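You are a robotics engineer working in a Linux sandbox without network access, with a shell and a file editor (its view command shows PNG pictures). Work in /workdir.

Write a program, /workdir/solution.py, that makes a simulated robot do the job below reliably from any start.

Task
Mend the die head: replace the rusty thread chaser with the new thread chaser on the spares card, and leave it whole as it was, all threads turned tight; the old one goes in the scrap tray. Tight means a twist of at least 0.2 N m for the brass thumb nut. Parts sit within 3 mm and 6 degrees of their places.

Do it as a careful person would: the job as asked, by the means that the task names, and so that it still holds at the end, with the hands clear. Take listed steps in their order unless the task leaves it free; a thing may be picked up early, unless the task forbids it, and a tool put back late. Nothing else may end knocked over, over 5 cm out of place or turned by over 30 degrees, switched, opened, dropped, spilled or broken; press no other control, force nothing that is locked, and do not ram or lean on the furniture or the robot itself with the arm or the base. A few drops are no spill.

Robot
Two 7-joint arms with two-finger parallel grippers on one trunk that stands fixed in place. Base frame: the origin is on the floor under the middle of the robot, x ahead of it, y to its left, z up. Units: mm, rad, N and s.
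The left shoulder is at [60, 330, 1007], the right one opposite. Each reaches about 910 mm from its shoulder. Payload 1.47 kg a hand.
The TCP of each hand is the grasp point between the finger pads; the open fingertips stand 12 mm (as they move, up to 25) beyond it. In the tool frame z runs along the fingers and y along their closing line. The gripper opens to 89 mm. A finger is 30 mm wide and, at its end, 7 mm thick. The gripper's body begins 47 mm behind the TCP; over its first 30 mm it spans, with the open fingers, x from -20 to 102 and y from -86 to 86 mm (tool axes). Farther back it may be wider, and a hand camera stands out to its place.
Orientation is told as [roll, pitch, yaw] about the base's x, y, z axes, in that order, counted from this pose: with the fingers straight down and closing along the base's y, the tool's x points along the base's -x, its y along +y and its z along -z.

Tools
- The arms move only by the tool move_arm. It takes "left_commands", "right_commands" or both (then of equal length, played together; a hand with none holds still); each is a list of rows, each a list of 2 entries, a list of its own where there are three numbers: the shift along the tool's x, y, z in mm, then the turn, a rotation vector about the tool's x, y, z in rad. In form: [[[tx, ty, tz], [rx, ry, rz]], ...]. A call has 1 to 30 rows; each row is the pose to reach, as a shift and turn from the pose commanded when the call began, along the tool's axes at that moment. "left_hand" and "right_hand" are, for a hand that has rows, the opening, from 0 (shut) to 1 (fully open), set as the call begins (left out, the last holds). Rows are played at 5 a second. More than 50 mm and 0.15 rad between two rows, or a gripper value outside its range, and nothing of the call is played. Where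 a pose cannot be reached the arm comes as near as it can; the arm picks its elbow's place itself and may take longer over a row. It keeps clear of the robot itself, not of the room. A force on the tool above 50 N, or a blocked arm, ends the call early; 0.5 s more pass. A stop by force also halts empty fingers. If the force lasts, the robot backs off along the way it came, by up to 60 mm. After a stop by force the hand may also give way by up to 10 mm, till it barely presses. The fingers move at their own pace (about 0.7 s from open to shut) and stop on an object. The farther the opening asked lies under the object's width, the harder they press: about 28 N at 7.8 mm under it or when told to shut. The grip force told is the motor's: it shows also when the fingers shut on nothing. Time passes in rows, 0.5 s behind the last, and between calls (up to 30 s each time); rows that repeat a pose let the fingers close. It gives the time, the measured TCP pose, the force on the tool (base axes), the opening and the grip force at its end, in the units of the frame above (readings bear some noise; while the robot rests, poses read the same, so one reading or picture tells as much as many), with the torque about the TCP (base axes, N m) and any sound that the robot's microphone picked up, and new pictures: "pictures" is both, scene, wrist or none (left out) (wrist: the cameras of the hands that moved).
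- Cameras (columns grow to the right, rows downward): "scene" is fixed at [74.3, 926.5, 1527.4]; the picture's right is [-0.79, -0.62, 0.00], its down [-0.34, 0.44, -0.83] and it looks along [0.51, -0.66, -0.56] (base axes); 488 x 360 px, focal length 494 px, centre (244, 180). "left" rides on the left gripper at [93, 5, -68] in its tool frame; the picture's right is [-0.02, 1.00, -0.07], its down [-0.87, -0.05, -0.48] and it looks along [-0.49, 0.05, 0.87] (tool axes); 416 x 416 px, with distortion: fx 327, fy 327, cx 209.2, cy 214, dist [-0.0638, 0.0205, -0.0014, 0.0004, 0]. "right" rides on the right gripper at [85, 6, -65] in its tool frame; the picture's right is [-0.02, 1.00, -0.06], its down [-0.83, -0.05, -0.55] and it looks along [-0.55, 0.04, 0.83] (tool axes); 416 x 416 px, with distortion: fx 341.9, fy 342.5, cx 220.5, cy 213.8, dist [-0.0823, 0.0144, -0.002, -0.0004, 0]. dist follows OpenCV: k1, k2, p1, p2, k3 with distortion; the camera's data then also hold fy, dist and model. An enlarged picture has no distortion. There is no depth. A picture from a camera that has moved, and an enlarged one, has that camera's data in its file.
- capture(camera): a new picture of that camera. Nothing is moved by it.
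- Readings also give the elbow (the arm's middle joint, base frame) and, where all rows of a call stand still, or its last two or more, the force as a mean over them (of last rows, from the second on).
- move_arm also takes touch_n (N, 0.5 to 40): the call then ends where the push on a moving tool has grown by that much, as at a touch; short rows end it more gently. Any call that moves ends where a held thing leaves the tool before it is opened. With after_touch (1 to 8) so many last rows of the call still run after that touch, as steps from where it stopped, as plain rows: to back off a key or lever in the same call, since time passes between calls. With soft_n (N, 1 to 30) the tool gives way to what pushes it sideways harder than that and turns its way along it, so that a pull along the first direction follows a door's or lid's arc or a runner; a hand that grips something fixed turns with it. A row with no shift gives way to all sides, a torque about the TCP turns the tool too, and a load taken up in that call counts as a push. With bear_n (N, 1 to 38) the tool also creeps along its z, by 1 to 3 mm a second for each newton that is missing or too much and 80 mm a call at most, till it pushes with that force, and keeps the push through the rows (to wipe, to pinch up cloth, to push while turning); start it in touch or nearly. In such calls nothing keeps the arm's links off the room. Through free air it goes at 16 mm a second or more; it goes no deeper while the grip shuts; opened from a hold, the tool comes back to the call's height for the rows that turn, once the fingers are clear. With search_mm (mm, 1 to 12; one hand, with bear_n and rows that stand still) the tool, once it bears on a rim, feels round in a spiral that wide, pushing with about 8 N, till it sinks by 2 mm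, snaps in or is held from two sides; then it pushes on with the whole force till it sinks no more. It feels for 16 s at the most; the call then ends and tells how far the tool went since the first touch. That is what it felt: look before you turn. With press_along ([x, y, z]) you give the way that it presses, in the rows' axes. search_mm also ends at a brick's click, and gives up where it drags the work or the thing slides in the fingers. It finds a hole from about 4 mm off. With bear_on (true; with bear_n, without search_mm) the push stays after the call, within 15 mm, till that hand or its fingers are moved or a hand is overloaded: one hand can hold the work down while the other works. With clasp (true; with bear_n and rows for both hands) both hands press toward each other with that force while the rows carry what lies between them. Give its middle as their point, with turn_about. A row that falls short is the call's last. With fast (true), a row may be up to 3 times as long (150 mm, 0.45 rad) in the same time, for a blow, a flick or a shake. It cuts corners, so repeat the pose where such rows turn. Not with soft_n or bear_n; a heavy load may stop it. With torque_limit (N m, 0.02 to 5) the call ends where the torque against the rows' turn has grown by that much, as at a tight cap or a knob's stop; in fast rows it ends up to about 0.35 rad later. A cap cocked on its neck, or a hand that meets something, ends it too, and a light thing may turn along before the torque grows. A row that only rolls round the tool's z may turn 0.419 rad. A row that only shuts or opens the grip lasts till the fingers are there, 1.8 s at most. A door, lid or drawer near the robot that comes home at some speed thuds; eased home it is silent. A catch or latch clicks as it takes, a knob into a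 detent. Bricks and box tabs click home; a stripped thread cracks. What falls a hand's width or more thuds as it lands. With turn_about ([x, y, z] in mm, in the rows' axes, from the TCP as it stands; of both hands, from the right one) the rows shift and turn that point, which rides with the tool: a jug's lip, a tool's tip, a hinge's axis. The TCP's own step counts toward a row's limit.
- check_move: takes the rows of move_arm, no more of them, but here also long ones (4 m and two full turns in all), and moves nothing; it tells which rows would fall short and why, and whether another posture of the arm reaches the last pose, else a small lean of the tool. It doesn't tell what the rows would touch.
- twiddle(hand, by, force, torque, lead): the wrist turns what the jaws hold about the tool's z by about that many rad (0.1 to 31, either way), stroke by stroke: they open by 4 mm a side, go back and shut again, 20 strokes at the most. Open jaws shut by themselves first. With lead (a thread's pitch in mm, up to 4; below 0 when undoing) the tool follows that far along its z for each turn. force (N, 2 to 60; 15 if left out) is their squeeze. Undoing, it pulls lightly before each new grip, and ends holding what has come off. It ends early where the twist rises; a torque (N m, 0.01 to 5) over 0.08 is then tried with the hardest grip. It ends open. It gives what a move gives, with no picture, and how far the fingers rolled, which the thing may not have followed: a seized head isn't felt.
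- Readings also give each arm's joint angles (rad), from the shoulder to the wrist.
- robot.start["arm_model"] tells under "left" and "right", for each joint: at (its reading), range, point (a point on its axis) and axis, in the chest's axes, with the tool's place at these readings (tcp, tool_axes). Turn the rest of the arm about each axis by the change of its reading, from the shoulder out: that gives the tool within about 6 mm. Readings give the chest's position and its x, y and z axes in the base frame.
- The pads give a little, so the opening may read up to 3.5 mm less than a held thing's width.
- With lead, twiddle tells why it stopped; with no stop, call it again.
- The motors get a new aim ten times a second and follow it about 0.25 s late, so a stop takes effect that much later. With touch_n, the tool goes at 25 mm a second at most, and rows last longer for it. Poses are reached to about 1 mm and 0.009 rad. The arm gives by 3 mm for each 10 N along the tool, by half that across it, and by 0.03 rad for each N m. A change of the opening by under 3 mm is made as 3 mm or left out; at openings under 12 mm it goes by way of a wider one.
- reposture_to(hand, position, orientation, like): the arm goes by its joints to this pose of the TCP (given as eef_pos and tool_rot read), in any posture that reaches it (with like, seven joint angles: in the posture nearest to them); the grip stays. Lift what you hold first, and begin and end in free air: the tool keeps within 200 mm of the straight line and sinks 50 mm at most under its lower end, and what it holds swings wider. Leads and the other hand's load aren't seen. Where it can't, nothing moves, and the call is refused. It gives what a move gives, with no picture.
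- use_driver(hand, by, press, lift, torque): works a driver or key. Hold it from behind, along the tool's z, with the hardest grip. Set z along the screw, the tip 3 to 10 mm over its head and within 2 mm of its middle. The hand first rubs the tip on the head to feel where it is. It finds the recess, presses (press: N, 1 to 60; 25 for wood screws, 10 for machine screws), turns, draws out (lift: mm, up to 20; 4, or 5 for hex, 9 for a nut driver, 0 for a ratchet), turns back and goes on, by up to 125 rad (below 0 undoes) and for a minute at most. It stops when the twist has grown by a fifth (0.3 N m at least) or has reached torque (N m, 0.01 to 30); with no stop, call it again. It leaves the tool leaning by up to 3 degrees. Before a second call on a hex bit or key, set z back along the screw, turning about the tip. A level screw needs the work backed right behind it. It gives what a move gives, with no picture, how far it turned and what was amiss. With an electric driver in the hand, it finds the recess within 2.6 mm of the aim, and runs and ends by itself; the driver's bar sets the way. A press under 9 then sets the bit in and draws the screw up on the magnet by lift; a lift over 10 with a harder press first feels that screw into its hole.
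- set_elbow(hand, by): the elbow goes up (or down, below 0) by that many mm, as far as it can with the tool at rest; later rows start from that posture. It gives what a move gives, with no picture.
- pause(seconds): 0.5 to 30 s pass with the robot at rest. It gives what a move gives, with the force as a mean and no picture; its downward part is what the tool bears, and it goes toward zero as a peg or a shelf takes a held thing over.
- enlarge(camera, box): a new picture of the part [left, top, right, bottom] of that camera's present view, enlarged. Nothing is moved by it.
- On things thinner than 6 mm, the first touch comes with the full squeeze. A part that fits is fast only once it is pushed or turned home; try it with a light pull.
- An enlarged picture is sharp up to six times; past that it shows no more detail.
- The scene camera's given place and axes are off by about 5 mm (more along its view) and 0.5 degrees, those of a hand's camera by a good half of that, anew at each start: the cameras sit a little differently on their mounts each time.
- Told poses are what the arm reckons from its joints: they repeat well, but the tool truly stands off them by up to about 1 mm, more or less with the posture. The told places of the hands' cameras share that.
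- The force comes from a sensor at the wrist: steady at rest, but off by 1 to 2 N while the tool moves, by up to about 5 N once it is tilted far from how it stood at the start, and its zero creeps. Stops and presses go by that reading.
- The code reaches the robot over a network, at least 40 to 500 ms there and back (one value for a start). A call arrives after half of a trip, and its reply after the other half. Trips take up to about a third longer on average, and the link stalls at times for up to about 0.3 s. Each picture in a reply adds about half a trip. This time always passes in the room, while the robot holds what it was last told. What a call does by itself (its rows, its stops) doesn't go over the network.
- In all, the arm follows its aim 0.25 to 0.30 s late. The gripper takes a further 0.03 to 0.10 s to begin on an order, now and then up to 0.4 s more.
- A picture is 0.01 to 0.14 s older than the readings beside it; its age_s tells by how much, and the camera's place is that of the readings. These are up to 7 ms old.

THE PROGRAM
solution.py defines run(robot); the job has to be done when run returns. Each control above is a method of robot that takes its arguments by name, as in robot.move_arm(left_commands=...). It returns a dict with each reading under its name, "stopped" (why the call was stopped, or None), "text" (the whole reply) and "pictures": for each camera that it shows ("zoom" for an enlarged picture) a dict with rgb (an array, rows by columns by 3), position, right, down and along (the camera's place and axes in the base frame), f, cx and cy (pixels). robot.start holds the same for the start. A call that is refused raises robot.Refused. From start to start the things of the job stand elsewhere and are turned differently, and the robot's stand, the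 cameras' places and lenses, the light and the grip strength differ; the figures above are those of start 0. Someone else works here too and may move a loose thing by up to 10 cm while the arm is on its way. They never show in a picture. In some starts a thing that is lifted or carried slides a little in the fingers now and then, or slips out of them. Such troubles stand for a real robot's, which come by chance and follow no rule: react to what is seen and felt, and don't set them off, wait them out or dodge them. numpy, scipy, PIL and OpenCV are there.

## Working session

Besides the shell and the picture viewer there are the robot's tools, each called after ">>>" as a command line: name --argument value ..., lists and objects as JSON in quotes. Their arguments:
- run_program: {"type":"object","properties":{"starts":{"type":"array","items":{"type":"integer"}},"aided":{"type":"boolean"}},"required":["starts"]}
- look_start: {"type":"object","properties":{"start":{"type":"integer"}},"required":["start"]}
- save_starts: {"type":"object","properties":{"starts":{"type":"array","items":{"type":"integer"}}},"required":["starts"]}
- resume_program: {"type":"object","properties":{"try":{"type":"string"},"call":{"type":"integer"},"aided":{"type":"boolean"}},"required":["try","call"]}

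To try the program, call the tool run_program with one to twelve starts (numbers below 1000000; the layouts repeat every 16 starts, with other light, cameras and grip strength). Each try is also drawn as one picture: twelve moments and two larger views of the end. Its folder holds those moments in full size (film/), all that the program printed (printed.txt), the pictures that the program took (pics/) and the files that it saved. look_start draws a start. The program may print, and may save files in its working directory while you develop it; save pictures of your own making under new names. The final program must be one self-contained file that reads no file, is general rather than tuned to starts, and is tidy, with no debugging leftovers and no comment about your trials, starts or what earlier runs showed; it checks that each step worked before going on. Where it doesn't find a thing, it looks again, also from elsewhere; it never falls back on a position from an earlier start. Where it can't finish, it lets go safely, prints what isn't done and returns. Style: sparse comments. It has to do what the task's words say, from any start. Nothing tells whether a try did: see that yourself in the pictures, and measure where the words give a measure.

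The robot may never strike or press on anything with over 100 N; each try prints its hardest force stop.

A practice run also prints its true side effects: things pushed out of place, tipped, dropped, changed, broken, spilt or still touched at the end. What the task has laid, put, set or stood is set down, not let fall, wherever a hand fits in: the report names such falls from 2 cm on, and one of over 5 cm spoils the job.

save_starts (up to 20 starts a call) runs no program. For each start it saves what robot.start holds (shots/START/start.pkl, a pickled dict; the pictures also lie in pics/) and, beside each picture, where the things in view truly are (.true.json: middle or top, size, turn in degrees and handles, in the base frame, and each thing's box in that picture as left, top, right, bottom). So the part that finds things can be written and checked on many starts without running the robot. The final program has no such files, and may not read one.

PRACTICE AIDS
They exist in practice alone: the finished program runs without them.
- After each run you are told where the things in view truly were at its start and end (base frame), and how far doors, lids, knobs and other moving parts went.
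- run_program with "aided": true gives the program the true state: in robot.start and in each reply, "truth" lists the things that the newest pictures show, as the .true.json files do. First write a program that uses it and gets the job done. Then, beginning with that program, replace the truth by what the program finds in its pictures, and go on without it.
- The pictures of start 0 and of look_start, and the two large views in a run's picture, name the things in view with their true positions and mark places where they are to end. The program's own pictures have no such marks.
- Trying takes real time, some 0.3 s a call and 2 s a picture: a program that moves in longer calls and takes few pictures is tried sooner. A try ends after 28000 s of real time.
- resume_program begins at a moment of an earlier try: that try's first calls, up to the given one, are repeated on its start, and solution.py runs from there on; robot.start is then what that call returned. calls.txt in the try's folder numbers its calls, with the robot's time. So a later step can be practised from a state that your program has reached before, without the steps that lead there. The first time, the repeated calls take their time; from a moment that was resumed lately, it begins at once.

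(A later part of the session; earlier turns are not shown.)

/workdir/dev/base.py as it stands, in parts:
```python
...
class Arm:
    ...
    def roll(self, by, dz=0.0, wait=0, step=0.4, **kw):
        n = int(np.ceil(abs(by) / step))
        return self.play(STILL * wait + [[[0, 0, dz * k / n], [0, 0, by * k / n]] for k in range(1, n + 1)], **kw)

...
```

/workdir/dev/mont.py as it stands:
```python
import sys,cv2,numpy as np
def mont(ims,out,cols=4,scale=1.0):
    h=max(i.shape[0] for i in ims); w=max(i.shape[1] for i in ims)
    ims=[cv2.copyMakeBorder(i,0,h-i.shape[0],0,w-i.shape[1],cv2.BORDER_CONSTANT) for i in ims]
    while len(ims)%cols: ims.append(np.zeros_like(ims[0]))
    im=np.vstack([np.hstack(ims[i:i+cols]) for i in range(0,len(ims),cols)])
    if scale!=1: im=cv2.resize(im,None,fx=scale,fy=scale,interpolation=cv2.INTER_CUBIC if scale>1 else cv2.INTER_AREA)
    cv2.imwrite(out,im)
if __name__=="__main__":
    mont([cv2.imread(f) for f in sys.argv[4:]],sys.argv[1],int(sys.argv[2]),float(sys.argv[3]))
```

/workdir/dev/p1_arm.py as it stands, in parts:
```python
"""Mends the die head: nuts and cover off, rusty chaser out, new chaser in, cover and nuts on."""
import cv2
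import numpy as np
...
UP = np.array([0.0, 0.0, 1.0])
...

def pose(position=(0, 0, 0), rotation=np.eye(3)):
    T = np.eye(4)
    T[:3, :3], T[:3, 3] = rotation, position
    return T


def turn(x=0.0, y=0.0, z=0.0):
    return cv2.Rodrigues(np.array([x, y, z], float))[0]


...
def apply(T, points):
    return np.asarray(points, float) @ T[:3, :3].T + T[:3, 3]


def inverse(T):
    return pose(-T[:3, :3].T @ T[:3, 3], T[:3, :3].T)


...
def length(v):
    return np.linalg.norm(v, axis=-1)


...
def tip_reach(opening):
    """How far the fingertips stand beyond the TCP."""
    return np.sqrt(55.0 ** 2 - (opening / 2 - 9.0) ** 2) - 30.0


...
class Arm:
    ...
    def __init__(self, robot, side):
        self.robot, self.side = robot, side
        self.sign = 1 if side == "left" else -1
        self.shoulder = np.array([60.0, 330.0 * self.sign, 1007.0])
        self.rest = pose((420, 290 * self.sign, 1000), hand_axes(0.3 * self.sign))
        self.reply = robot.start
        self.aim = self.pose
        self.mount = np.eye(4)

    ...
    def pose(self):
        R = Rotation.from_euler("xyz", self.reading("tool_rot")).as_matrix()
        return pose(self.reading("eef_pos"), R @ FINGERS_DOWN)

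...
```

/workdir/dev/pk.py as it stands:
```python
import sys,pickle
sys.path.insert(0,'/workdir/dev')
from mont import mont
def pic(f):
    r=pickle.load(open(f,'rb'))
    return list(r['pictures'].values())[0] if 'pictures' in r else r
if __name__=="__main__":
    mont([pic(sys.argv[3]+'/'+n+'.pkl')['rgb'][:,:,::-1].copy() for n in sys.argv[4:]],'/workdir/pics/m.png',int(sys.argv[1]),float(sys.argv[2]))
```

View /workdir/pics/m.png

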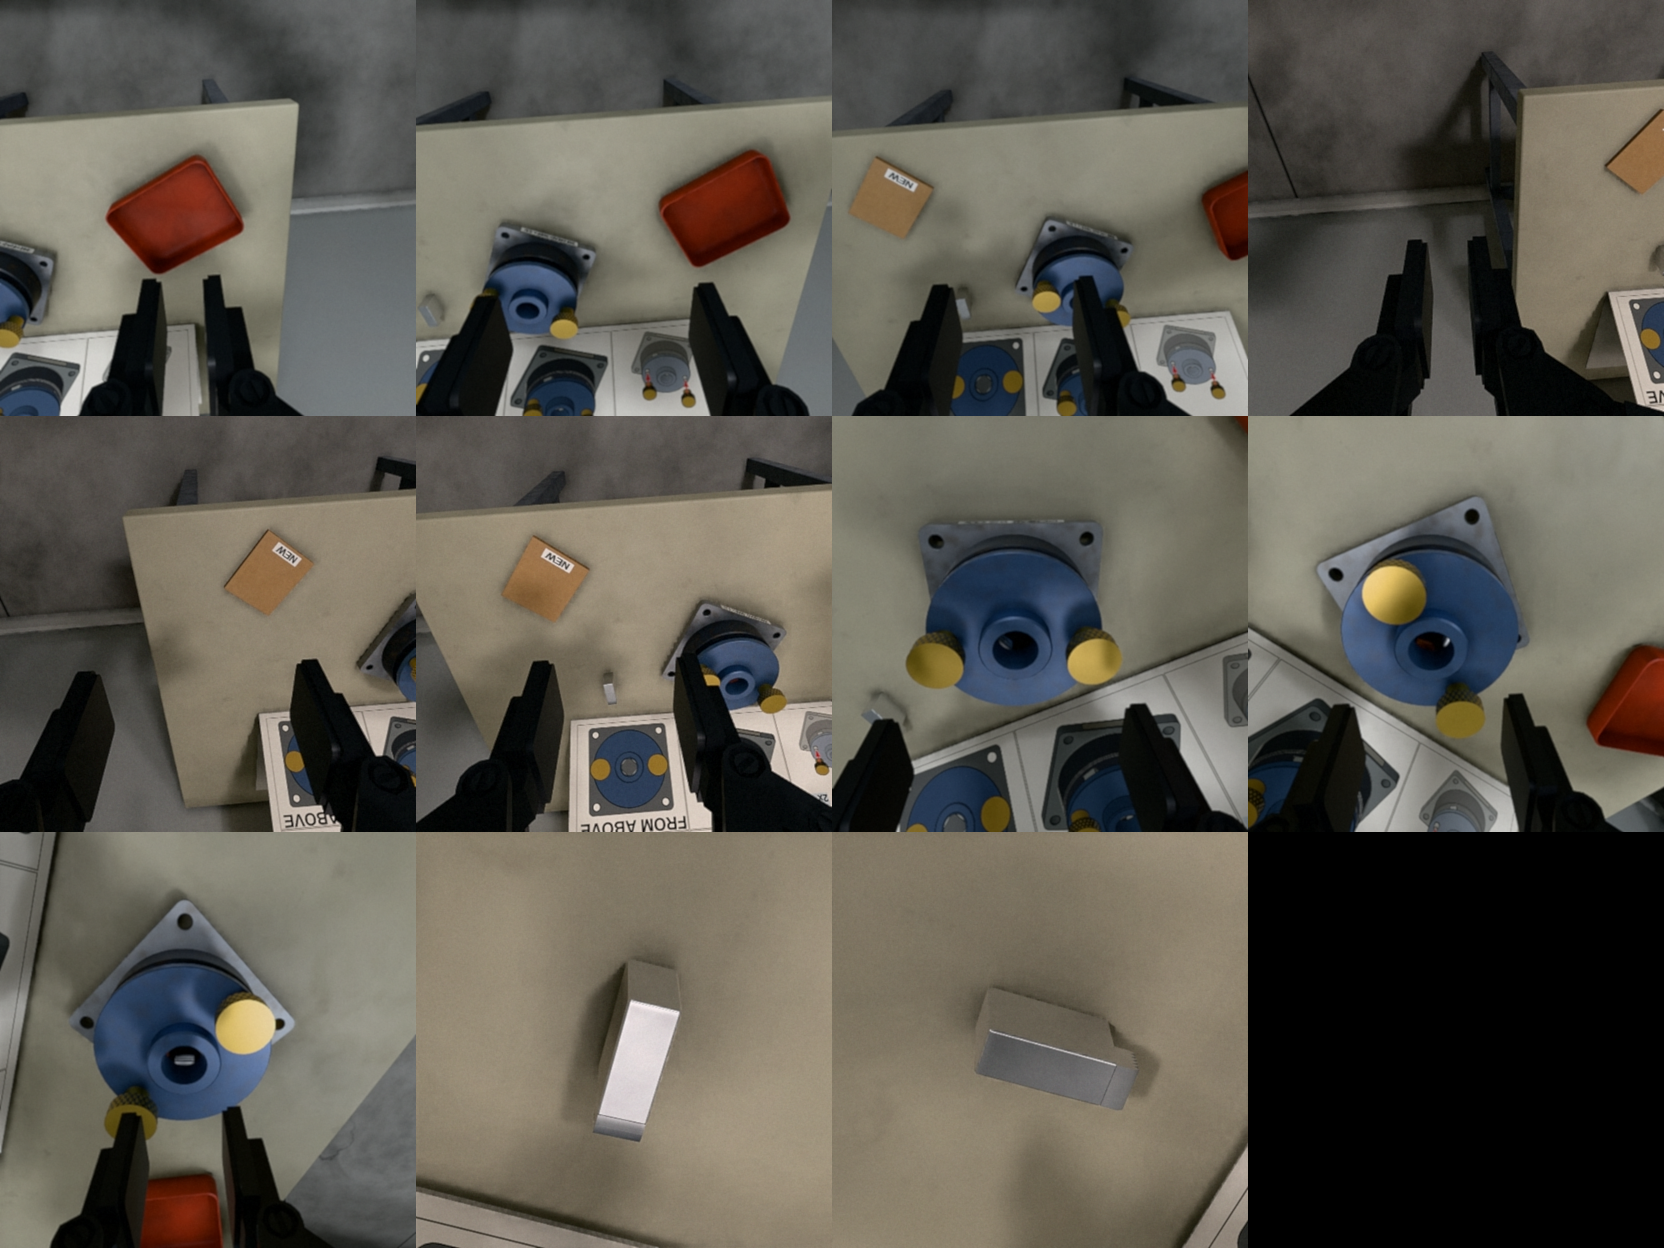

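```bash
cd /workdir && cat > dev/data.py <<'E'
import pickle,glob
def load(k):
    return pickle.load(open(glob.glob(f'/workdir/runs/01[67]_start{k}/data.pkl')[0],'rb'))
E
python3 - <<'E'
import sys; sys.path.insert(0,'dev')
from data import load
from mont import mont
D=[load(k) for k in range(16)]
mont([d['shots'][i]['pic']['rgb'][:,:,::-1].copy() for d in D for i in (9,10)],'pics/m.png',8,0.5)
mont([d['shots'][i]['pic']['rgb'][:,:,::-1].copy() for d in D for i in (5,7)],'pics/m2.png',8,0.6)
E
```

```text
(no output)
```

View /workdir/pics/m.png

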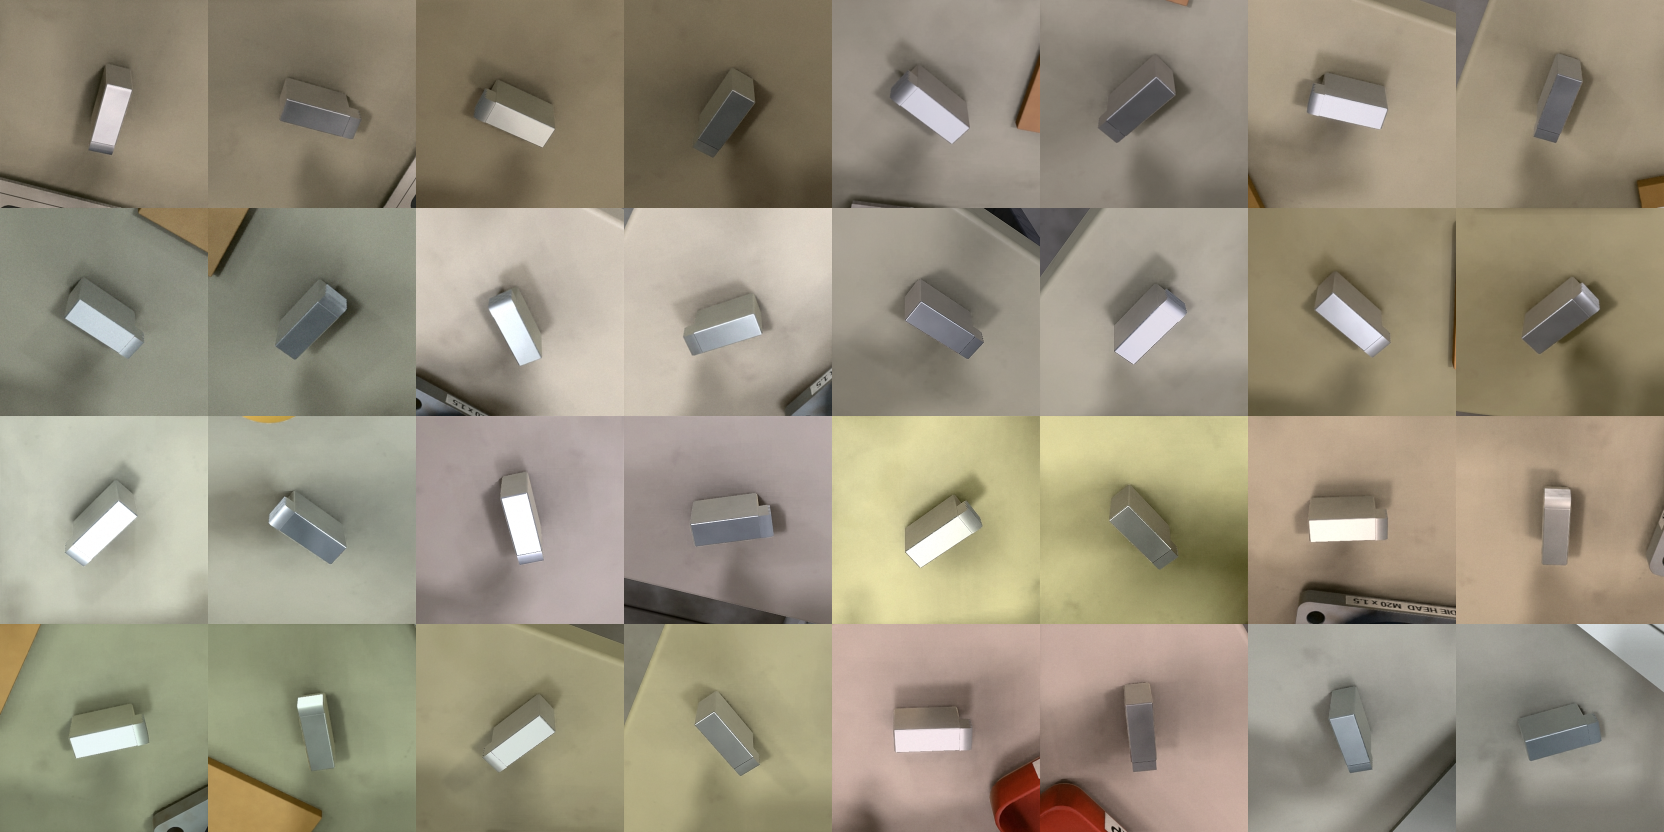

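View /workdir/pics/m2.png

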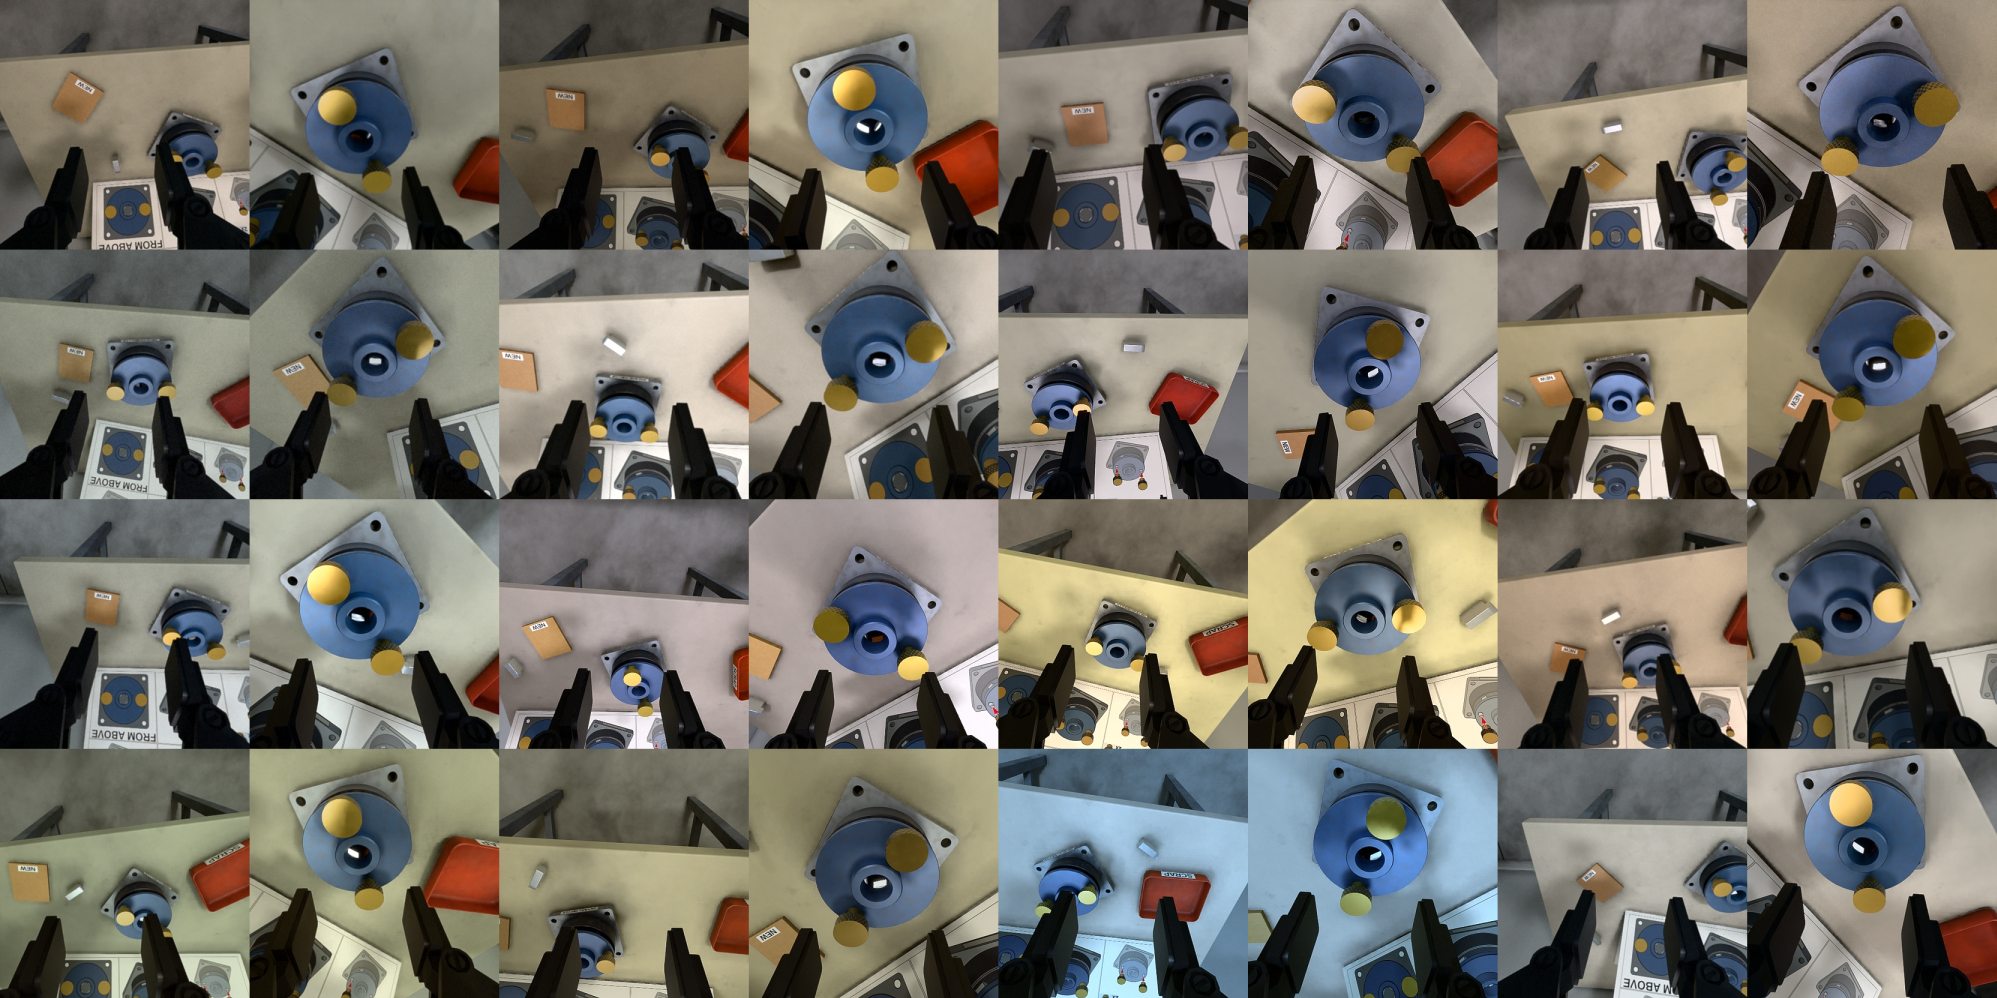

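```bash
cd /workdir && python3 - <<'E'
import sys; sys.path.insert(0,'dev')
from data import load
from mont import mont
from pk import pic
import numpy as np, cv2
D=[load(k) for k in range(16)]
for k,d in enumerate(D):
    s={}
    for t in d['things']: s[t['name'][-8:]]=t['size']
    print(k,{n:v for n,v in s.items() if n not in('res card',)})
g=lambda im:(255*(im/255.)**0.5).astype(np.uint8)[:,:,::-1].copy()
a=g(D[10]['shots'][0]['pic']['rgb'])[208:416,104:312]; b=g(D[5]['shots'][5]['pic']['rgb'])[208:416,208:416]
ims=[cv2.resize(x,(416,416),interpolation=cv2.INTER_CUBIC) for x in (a,b)]
ims+=[g(pic(f'runs/{n}.pkl')['rgb']) for n in ('008_start0/ch_held','008_start0/f1','008_start0/f3','005_start0/heldz','007_start0/cov_held','008_start0/empty0')]
mont(ims,'pics/m.png',4,1)
E
```

```text
0 {'ead body': [110.0, 110.0, 61.0], 'd chaser': [34.0, 12.0, 22.0], 'ad cover': [98.0, 97.0, 18.0], 'humb nut': [27.0, 27.0, 24.0], 'rap tray': [117.0, 95.0, 24.0], 'leaflet': [411.0, 188.0, 259.0]}
1 {'ead body': [108.0, 108.0, 60.0], 'd chaser': [34.0, 12.0, 21.0], 'ad cover': [96.0, 96.0, 17.0], 'humb nut': [27.0, 27.0, 23.0], 'rap tray': [118.0, 100.0, 24.0], 'leaflet': [429.0, 197.0, 271.0]}
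2 {'ead body': [112.0, 112.0, 62.0], 'd chaser': [35.0, 12.0, 22.0], 'ad cover': [99.0, 99.0, 18.0], 'humb nut': [27.0, 27.0, 24.0], 'rap tray': [117.0, 98.0, 24.0], 'leaflet': [453.0, 208.0, 286.0]}
3 {'ead body': [104.0, 104.0, 58.0], 'd chaser': [32.0, 11.0, 20.0], 'ad cover': [93.0, 92.0, 17.0], 'humb nut': [26.0, 26.0, 22.0], 'rap tray': [117.0, 97.0, 24.0], 'leaflet': [421.0, 193.0, 266.0]}
4 {'ead body': [110.0, 110.0, 61.0], 'd chaser': [34.0, 12.0, 22.0], 'ad cover': [97.0, 97.0, 18.0], 'humb nut': [27.0, 27.0, 23.0], 'rap tray': [119.0, 98.0, 24.0], 'leaflet': [394.0, 181.0, 249.0]}
5 {'ead body': [104.0, 104.0, 58.0], 'd chaser': [32.0, 11.0, 20.0], 'ad cover': [92.0, 92.0, 17.0], 'humb nut': [25.0, 25.0, 22.0], 'rap tray': [118.0, 95.0, 25.0], 'leaflet': [407.0, 187.0, 257.0]}
6 {'ead body': [110.0, 110.0, 61.0], 'd chaser': [34.0, 12.0, 22.0], 'ad cover': [97.0, 97.0, 18.0], 'humb nut': [27.0, 27.0, 23.0], 'rap tray': [113.0, 93.0, 24.0], 'leaflet': [454.0, 208.0, 287.0]}
7 {'ead body': [109.0, 109.0, 61.0], 'd chaser': [34.0, 12.0, 21.0], 'ad cover': [97.0, 97.0, 18.0], 'humb nut': [27.0, 27.0, 23.0], 'leaflet': [428.0, 196.0, 270.0], 'rap tray': [116.0, 93.0, 23.0]}
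8 {'ead body': [109.0, 109.0, 60.0], 'd chaser': [34.0, 12.0, 21.0], 'ad cover': [97.0, 96.0, 17.0], 'humb nut': [27.0, 27.0, 23.0], 'rap tray': [115.0, 99.0, 24.0], 'leaflet': [441.0, 202.0, 278.0]}
9 {'ead body': [109.0, 109.0, 60.0], 'd chaser': [34.0, 12.0, 21.0], 'ad cover': [97.0, 96.0, 17.0], 'humb nut': [27.0, 27.0, 23.0], 'rap tray': [119.0, 97.0, 24.0], 'leaflet': [403.0, 185.0, 255.0]}
10 {'ead body': [107.0, 107.0, 59.0], 'd chaser': [33.0, 11.0, 21.0], 'ad cover': [95.0, 95.0, 17.0], 'humb nut': [26.0, 26.0, 23.0], 'rap tray': [113.0, 95.0, 24.0], 'leaflet': [406.0, 186.0, 256.0]}
11 {'ead body': [106.0, 106.0, 59.0], 'd chaser': [33.0, 11.0, 21.0], 'ad cover': [94.0, 94.0, 17.0], 'humb nut': [26.0, 26.0, 23.0], 'rap tray': [118.0, 93.0, 24.0], 'leaflet': [402.0, 184.0, 254.0]}
12 {'ead body': [104.0, 104.0, 58.0], 'd chaser': [32.0, 11.0, 20.0], 'ad cover': [93.0, 92.0, 17.0], 'humb nut': [26.0, 26.0, 22.0], 'rap tray': [120.0, 93.0, 24.0], 'leaflet': [400.0, 184.0, 253.0]}
13 {'ead body': [105.0, 105.0, 58.0], 'd chaser': [33.0, 11.0, 21.0], 'ad cover': [93.0, 93.0, 17.0], 'humb nut': [26.0, 26.0, 22.0], 'rap tray': [117.0, 93.0, 24.0], 'leaflet': [452.0, 207.0, 286.0]}
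14 {'ead body': [103.0, 103.0, 57.0], 'd chaser': [32.0, 11.0, 20.0], 'ad cover': [92.0, 92.0, 17.0], 'humb nut': [25.0, 25.0, 22.0], 'rap tray': [111.0, 96.0, 23.0], 'leaflet': [392.0, 180.0, 248.0]}
15 {'ead body': [104.0, 104.0, 57.0], 'd chaser': [32.0, 11.0, 20.0], 'ad cover': [92.0, 92.0, 17.0], 'humb nut': [25.0, 25.0, 22.0], 'rap tray': [120.0, 97.0, 23.0], 'leaflet': [417.0, 191.0, 264.0]}
```

View /workdir/pics/m.png

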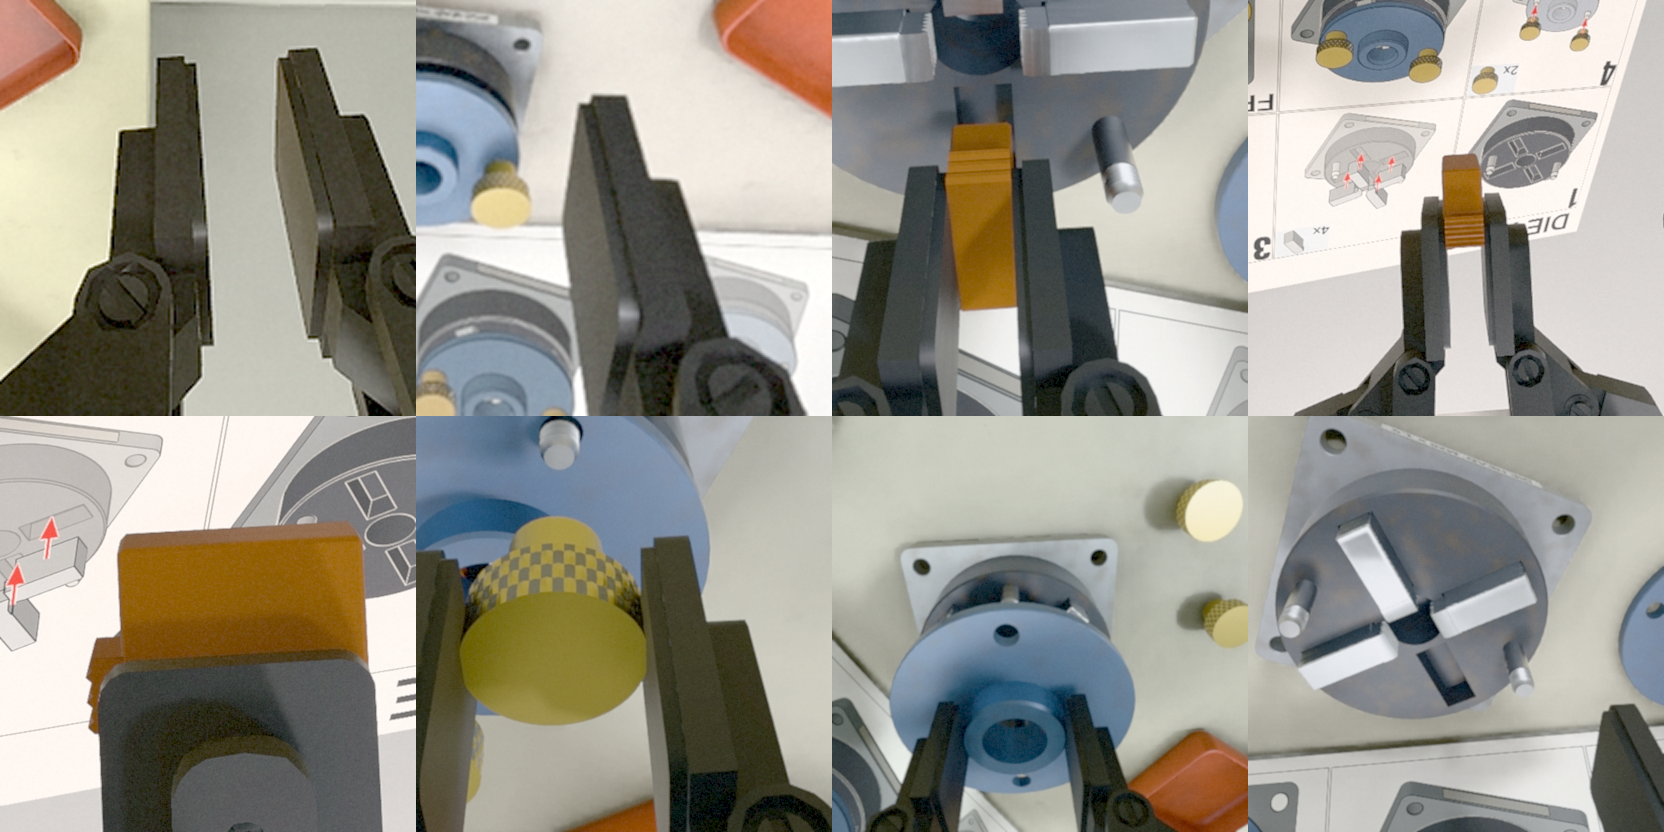

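```bash
cd /workdir && cat > dev/p2_shapes.py <<'E'


# ---------------------------------------------------------------- shapes

def circle(radius, x=0.0, y=0.0):
    angles = np.linspace(0, 2 * np.pi, int(np.clip(3 * radius, 16, 72)), endpoint=False)
    return np.c_[x + radius * np.cos(angles), y + radius * np.sin(angles)]


def rectangle(x0, x1, y0, y1):
    return np.array([[x0, y0], [x1, y0], [x1, y1], [x0, y1]], float)


def level(outline, z):
    return np.c_[outline, np.full(len(outline), float(z))]


def pieces(lines, step=1.5):
    """Cuts straight lines into short pieces, as an array of their two ends."""
    cut = [np.zeros((0, 2, 3))]
    for a, b in lines:
        points = np.linspace(a, b, max(int(length(np.subtract(b, a)) / step), 1) + 1)
        cut.append(np.stack([points[:-1], points[1:]], 1))
    return np.concatenate(cut)


def loop(outline, z):
    corners = level(outline, z)
    return pieces(zip(corners, np.roll(corners, -1, 0)))


class Prism:
    """A convex solid: a counter-clockwise outline between two heights."""

    def __init__(self, outline, low, high):
        self.outline, self.low, self.high = outline, low, high
        sides = np.roll(outline, -1, 0) - outline
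        normals = level(sides[:, ::-1] * [1, -1] / length(sides)[:, None], 0)
        self.normals = np.r_[normals, [UP, -UP]]
        self.offsets = np.r_[(normals[:, :2] * outline).sum(1), high, -low]
        self.corners = np.r_[level(outline, low), level(outline, high)]

    def beyond(self, points):
        return points @ self.normals.T - self.offsets

    def gap(self, points):
        return self.beyond(points).max(-1)

    def hides(self, points, eye, slack=-0.15):
        start, end = self.beyond(points) - slack, self.beyond(eye) - slack
        crossing = start / np.where(start == end, 1e-9, start - end)
        enter = np.where(start >= end, crossing, 0).max(-1)
        leave = np.where(start < end, crossing, 1).min(-1)
        return enter < leave

    @cached_property
    def rims(self):
        return np.r_[loop(self.outline, self.low), loop(self.outline, self.high)]

    def edges(self, eye):
        facing = self.beyond(eye)[:-2] > 0
        sharp = (facing != np.roll(facing, 1)) | (len(self.outline) == 4)
        return np.r_[self.rims, pieces(([*p, self.low], [*p, self.high]) for p in self.outline[sharp])]


class Thing:
    """Solids and further edges at a pose; sizes are nominal and multiplied by scale."""

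    def __init__(self, name, solids, marks=(), place=None, scale=1.0):
        self.name, self.solids, self.marks, self.pose, self.scale = name, solids, list(marks), place, scale

    @property
    def position(self):
        return self.pose[:3, 3]

    def world(self, points):
        return apply(self.pose, np.asarray(points, float) * self.scale)

    def local(self, points):
        return apply(inverse(self.pose), points) / self.scale

    def gap(self, points):
        points = self.local(points)
        return np.min([solid.gap(points) for solid in self.solids], 0) * self.scale

    def hides(self, points, eye, slack=-0.15):
        points, eye = self.local(points), self.local(eye)
        return np.any([solid.hides(points, eye, slack) for solid in self.solids], 0)

    def edges(self, eye):
        eye = self.local(eye)
        return self.world(np.concatenate([solid.edges(eye) for solid in self.solids] + self.marks))


class Fingers(Thing):
    # Outline of one finger as its camera sees it; y counts from the pad, z from the tip.
    OUTLINE = np.array([[[15, 7, -4], [15, 7, -12]], [[14.1, 2.5, -1.5], [14.1, 6.5, -1.5]],
                        [[6.5, 10, -12], [6.5, 13, -12]], [[8, 13.5, -16], [8, 13.5, -30]],
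                        [[-10, 0, -0.7], [10, 0, -0.7]], [[-14.3, 0, -5], [-14.3, 0, -25]]], float)

    def __init__(self, tool, opening):
        pad, tip = opening / 2, tip_reach(opening)
        blocks = [(15, 0, 7, tip - 43, tip), (8, 7, 13.5, tip - 50, tip - 9)]
        solids = [Prism(rectangle(-x, x, *sorted([side * (pad + y0), side * (pad + y1)])), z0, z1)
                  for x, y0, y1, z0, z1 in blocks for side in (-1, 1)]
        outline = pieces(self.OUTLINE + [0, pad, tip], 1.0)
        super().__init__("fingers", solids, [outline, outline * [1, -1, 1]], tool)

    def edges(self, eye):
        return self.world(np.concatenate(self.marks))
E
cat > dev/p3_vision.py <<'E'


# ---------------------------------------------------------------- vision

def sample(image, pixels, outside=None):
    """The image's values at these pixel positions."""
    flat = pixels.reshape(len(pixels), -1, 2).astype(np.float32)
    border = cv2.BORDER_REPLICATE if outside is None else cv2.BORDER_CONSTANT
    values = cv2.remap(image, flat, None, cv2.INTER_LINEAR, borderMode=border, borderValue=outside or 0)
    return values.reshape(pixels.shape[:-1] + image.shape[2:])


class View:
    """An undistorted picture from a hand's camera."""

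    def __init__(self, picture, arm):
        self.arm, self.tool = arm, arm.pose
        self.fingers = Fingers(arm.pose, arm.opening)
        self.told = pose(picture["position"], np.transpose([picture[axis] for axis in ("right", "down", "along")]))
        self.f, self.centre = picture["f"], np.array([picture["cx"], picture["cy"]]) - 0.5
        self.tone = np.log(np.asarray(picture["rgb"], np.float32) + 20)
        self.size = np.array(self.tone.shape[1::-1])

    @property
    def camera(self):
        axes, (shift, swing) = self.tool[:3, :3], self.arm.mount.reshape(2, 3)
        return pose(self.told[:3, 3] + axes @ shift, turn(*axes @ swing) @ self.told[:3, :3])

    @property
    def eye(self):
        return self.camera[:3, 3]

    def project(self, points):
        p = apply(inverse(self.camera), points)
        return self.f * p[..., :2] / np.maximum(p[..., 2:], 1.0) + self.centre

    def shows(self, pixels, margin=3):
        return np.all((pixels > margin) & (pixels < self.size - 1 - margin), -1)

    def measure(self, thing, screens, reach):
        """Per visible piece of the thing's edges: its place, its normal, the way in mm to the edge seen, that edge's strength."""
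        eye = self.eye
        ends = thing.edges(eye)
        middle = ends.mean(1)
        visible = self.shows(self.project(middle))
        for screen in screens:
            visible &= ~screen.hides(middle, eye)
        ends, middle = ends[visible], middle[visible]
        if not len(ends):
            return middle, middle, np.zeros(0), np.zeros(0)
        normal = np.cross(middle - eye, ends[:, 1] - ends[:, 0])
        normal /= length(normal)[:, None]
        pixel = np.median(length(middle - eye)) / self.f
        step = max(pixel / 2, 0.1)
        offsets = step * np.arange(-int(reach / step) - 4, int(reach / step) + 5)
        along = middle[:, None] + np.array([-0.35, 0, 0.35])[:, None] * (ends[:, 1] - ends[:, 0])[:, None]
        points = along[:, :, None] + offsets[:, None] * normal[:, None, None]
        profile = sample(self.tone, self.project(points)).mean(1)
        slope = length(ndimage.gaussian_filter1d(profile, 1.2, axis=1, order=1, mode="nearest"))
        strength = slope / (slope + 0.03)
        peaks = (slope[:, 1:-1] >= slope[:, :-2]) & (slope[:, 1:-1] > slope[:, 2:])
        merit = peaks * strength[:, 1:-1] * np.exp(-0.5 * (offsets[1:-1] / reach) ** 2)
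        row, best = np.arange(len(slope)), merit.argmax(1) + 1
        before, top, after = slope[row, best - 1], slope[row, best], slope[row, best + 1]
        way = offsets[best] + step * np.clip(0.5 * (after - before) / np.maximum(2 * top - before - after, 1e-6), -1, 1)
        return middle, normal, way, strength[row, best] * peaks.any(1)


def fit(views, spreads, screens=(), reach=3.0, calibrate=False):
    """Moves things onto the edges seen. spreads: per thing the doubt in its x, y, z, three turns and scale.

    With calibrate, the camera's mount is fitted too, and the fingers serve as a known thing."""
    things, arm = list(spreads), views[0].arm
    doubt = np.concatenate([spreads[thing] for thing in things] + [MOUNT_DOUBT * calibrate])
    moved = np.r_[np.zeros(7 * len(things)), arm.mount * calibrate]
    for width in np.geomspace(reach, 0.6, 7):
        rows, ways, weights = [], [], []
        for view in views:
            for index, thing in enumerate(things + [view.fingers] * calibrate):
                hiding = [*things, *screens, view.fingers] if thing in things else []
                middle, normal, way, strength = view.measure(thing, hiding, width)
                row = np.zeros((len(way), len(doubt)))
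                if thing in things:
                    arms = middle - thing.position
                    row[:, 7 * index:7 * index + 7] = np.c_[normal, np.cross(arms, normal), (arms * normal).sum(1)]
                axes = view.tool[:3, :3]
                row[:, -6:] = -np.c_[normal @ axes, np.cross(middle - view.eye, normal) @ axes]
                rows.append(row * doubt), ways.append(way), weights.append(strength ** 2)
        rows, ways, weights = np.concatenate(rows), np.concatenate(ways), np.concatenate(weights)
        step = np.zeros(len(doubt))
        for _ in range(4):
            trusted = rows.T * weights / (1 + (2.5 * (ways - rows @ step) / width) ** 2) ** 2 / 0.3 ** 2
            step = np.linalg.solve(trusted @ rows + np.eye(len(doubt)), trusted @ ways - moved / np.maximum(doubt, 1e-9))
        step *= doubt
        moved += step
        arm.mount = arm.mount + step[-6:]
        for thing, change in zip(things, step[:-6].reshape(-1, 7)):
            thing.pose = pose(thing.position + change[:3], turn(*change[3:6]) @ thing.pose[:3, :3])
            thing.scale *= 1 + change[6]


MOUNT_DOUBT = np.array([2.5, 2.5, 3.5, 0.005, 0.005, 0.005])
E
sed -i 's/^import cv2$/from functools import cached_property\n\nimport cv2/; s/self.mount = np.eye(4)/self.mount = np.zeros(6)/' dev/p1_arm.py
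cat > dev/lib.py <<'E'
import sys,glob,os
sys.path.insert(0,'/workdir/dev')
for f in sorted(glob.glob('/workdir/dev/p[0-9]_*.py')):
    exec(compile(open(f).read(),f,'exec'))
from data import load
from mont import mont
np.set_printoptions(precision=2,suppress=True,linewidth=200)
class FakeArm:
    def __init__(s,side): s.side=side; s.mount=np.zeros(6)
def views_of(d):
    arms={s:FakeArm(s) for s in('left','right')}
    out=[]
    for s in d['shots']:
        a=arms[s['side']]; a.pose=s['T']; a.opening=s['w']
        v=View(s['pic'],a); v.rgb=s['pic']['rgb']; v.tag=s['tag']; v.w=s['w']; out.append(v)
    return arms,out
def draw(v,things,screens=None,z=2,box=None,gamma=0.6):
    im=(255*(v.rgb/255.)**gamma).astype(np.uint8)[:,:,::-1]
    im=cv2.resize(im,None,fx=z,fy=z,interpolation=cv2.INTER_CUBIC)
    for t in things:
        sc=[] if t is v.fingers else [*[x for x in things if x is not v.fingers],v.fingers] if screens is None else screens
        m,n,w,s=v.measure(t,sc,0.8)
        for p,ww,ss in zip(v.project(m),w,s):
            c=(0,255,0) if abs(ww)<0.35 and ss>0.3 else (0,0,255)
            cv2.circle(im,tuple(int(x) for x in np.round(((p+0.5)*z-0.5)*16)),12,c,-1,cv2.LINE_AA,4)
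    if box is not None: im=im[box[1]*z:box[3]*z,box[0]*z:box[2]*z]
    return im
E
cat > dev/t_fing.py <<'E'
from lib import *
ims=[]
for k in range(16):
    arms,V=views_of(load(k))
    for a in arms.values():
        vs=[v for v in V if v.arm is a and v.tag!='chaser']
        fit(vs,{},reach=8,calibrate=True); fit(vs,{},reach=3,calibrate=True)
        r=np.concatenate([v.measure(v.fingers,[],0.8)[2] for v in vs])
        print(k,a.side,a.mount[:3],np.degrees(a.mount[3:]),np.median(abs(r)).round(2),(abs(r)<0.4).mean().round(2))
        if k==10 and a.side=='left': ims=[draw(v,[v.fingers],z=3,box=(60,220,360,416)) for v in vs[:2]]
mont(ims,'/workdir/pics/m.png',2)
E
cd dev && time python3 t_fing.py
```

```text
0 left [ 0.8   1.68 -2.37] [ 0.32  0.02 -0.28] 0.28 0.61
0 right [ 2.47 -2.24 -3.84] [-0.04  0.03 -0.02] 0.13 0.8
1 left [ 0.35  0.75 -1.54] [ 0.12 -0.17 -0.43] 0.14 0.87
1 right [1.42 1.21 0.93] [-0.16  0.11 -0.3 ] 0.21 0.75
2 left [-0.82  0.55  2.57] [0.02 0.05 0.07] 0.16 0.77
2 right [-2.29  3.6   0.92] [ 0.19 -0.04 -0.19] 0.14 0.72
3 left [-5.82 -1.46  8.18] [ 0.07 -0.07  0.  ] 0.22 0.75
3 right [-4.16  0.99 -1.83] [-0.15  0.   -0.33] 0.22 0.8
4 left [1.51 0.4  1.4 ] [-0.21  0.02  0.03] 0.09 0.7
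4 right [1.06 0.3  0.3 ] [-0.    0.01  0.1 ] 0.21 0.82
5 left [ 5.25 -0.66 -2.45] [ 0.51  0.14 -0.  ] 0.15 0.76
5 right [4.31 2.78 1.  ] [0.01 0.09 0.55] 0.18 0.84
6 left [-2.43 -0.03  6.52] [-0.34  0.08  0.05] 0.2 0.71
6 right [ 2.35 -0.7   0.57] [ 0.17 -0.14 -0.09] 0.19 0.77
7 left [-1.12 -1.32  4.75] [-0.02 -0.02 -0.1 ] 0.11 0.9
7 right [-1.39 -0.46  3.23] [-0.17 -0.14 -0.11] 0.18 0.75
8 left [ 1.37  1.92 -1.49] [-0.5   0.02  0.21] 0.18 0.68
8 right [-0.69 -2.81  4.72] [ 0.34 -0.01 -0.1 ] 0.12 0.91
9 left [0.71 3.02 3.37] [-0.3   0.05  0.32] 0.2 0.68
9 right [-1.29 -1.68 -1.3 ] [-0.31 -0.16 -0.07] 0.23 0.74
10 left [ 0.95 -1.39  0.58] [-0.35  0.04  0.05] 0.11 0.93
10 right [-0.97 -0.42 -3.07] [-0.02  0.14 -0.37] 0.21 0.79
11 left [-2.6   1.11  3.38] [ 0.06 -0.08 -0.03] 0.26 0.72
11 right [-0.98  1.4  -0.58] [-0.51 -0.04  0.16] 0.18 0.64
12 left [-1.63  4.17  4.33] [-0.34 -0.16  0.16] 0.15 0.83
12 right [-0.24 -0.73 -0.72] [ 0.01 -0.   -0.07] 0.16 0.83
13 left [ 1.02 -0.25 -1.07] [-0.05  0.12 -0.21] 0.13 0.71
13 right [ 1.5   1.45 -1.56] [ 0.25  0.06 -0.13] 0.17 0.71
14 left [-2.14  1.19  1.72] [-0.19  0.05  0.21] 0.09 0.85
14 right [-1.44  1.48  4.61] [-0.28 -0.05 -0.01] 0.15 0.92
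15 left [-1.36  2.86 -0.29] [-0.06 -0.02  0.14] 0.18 0.78
15 right [ 1.06 -0.02 -1.94] [ 0.33 -0.05 -0.31] 0.15 0.83
real	0m5.696s
user	0m5.426s
sys	0m0.213s
```

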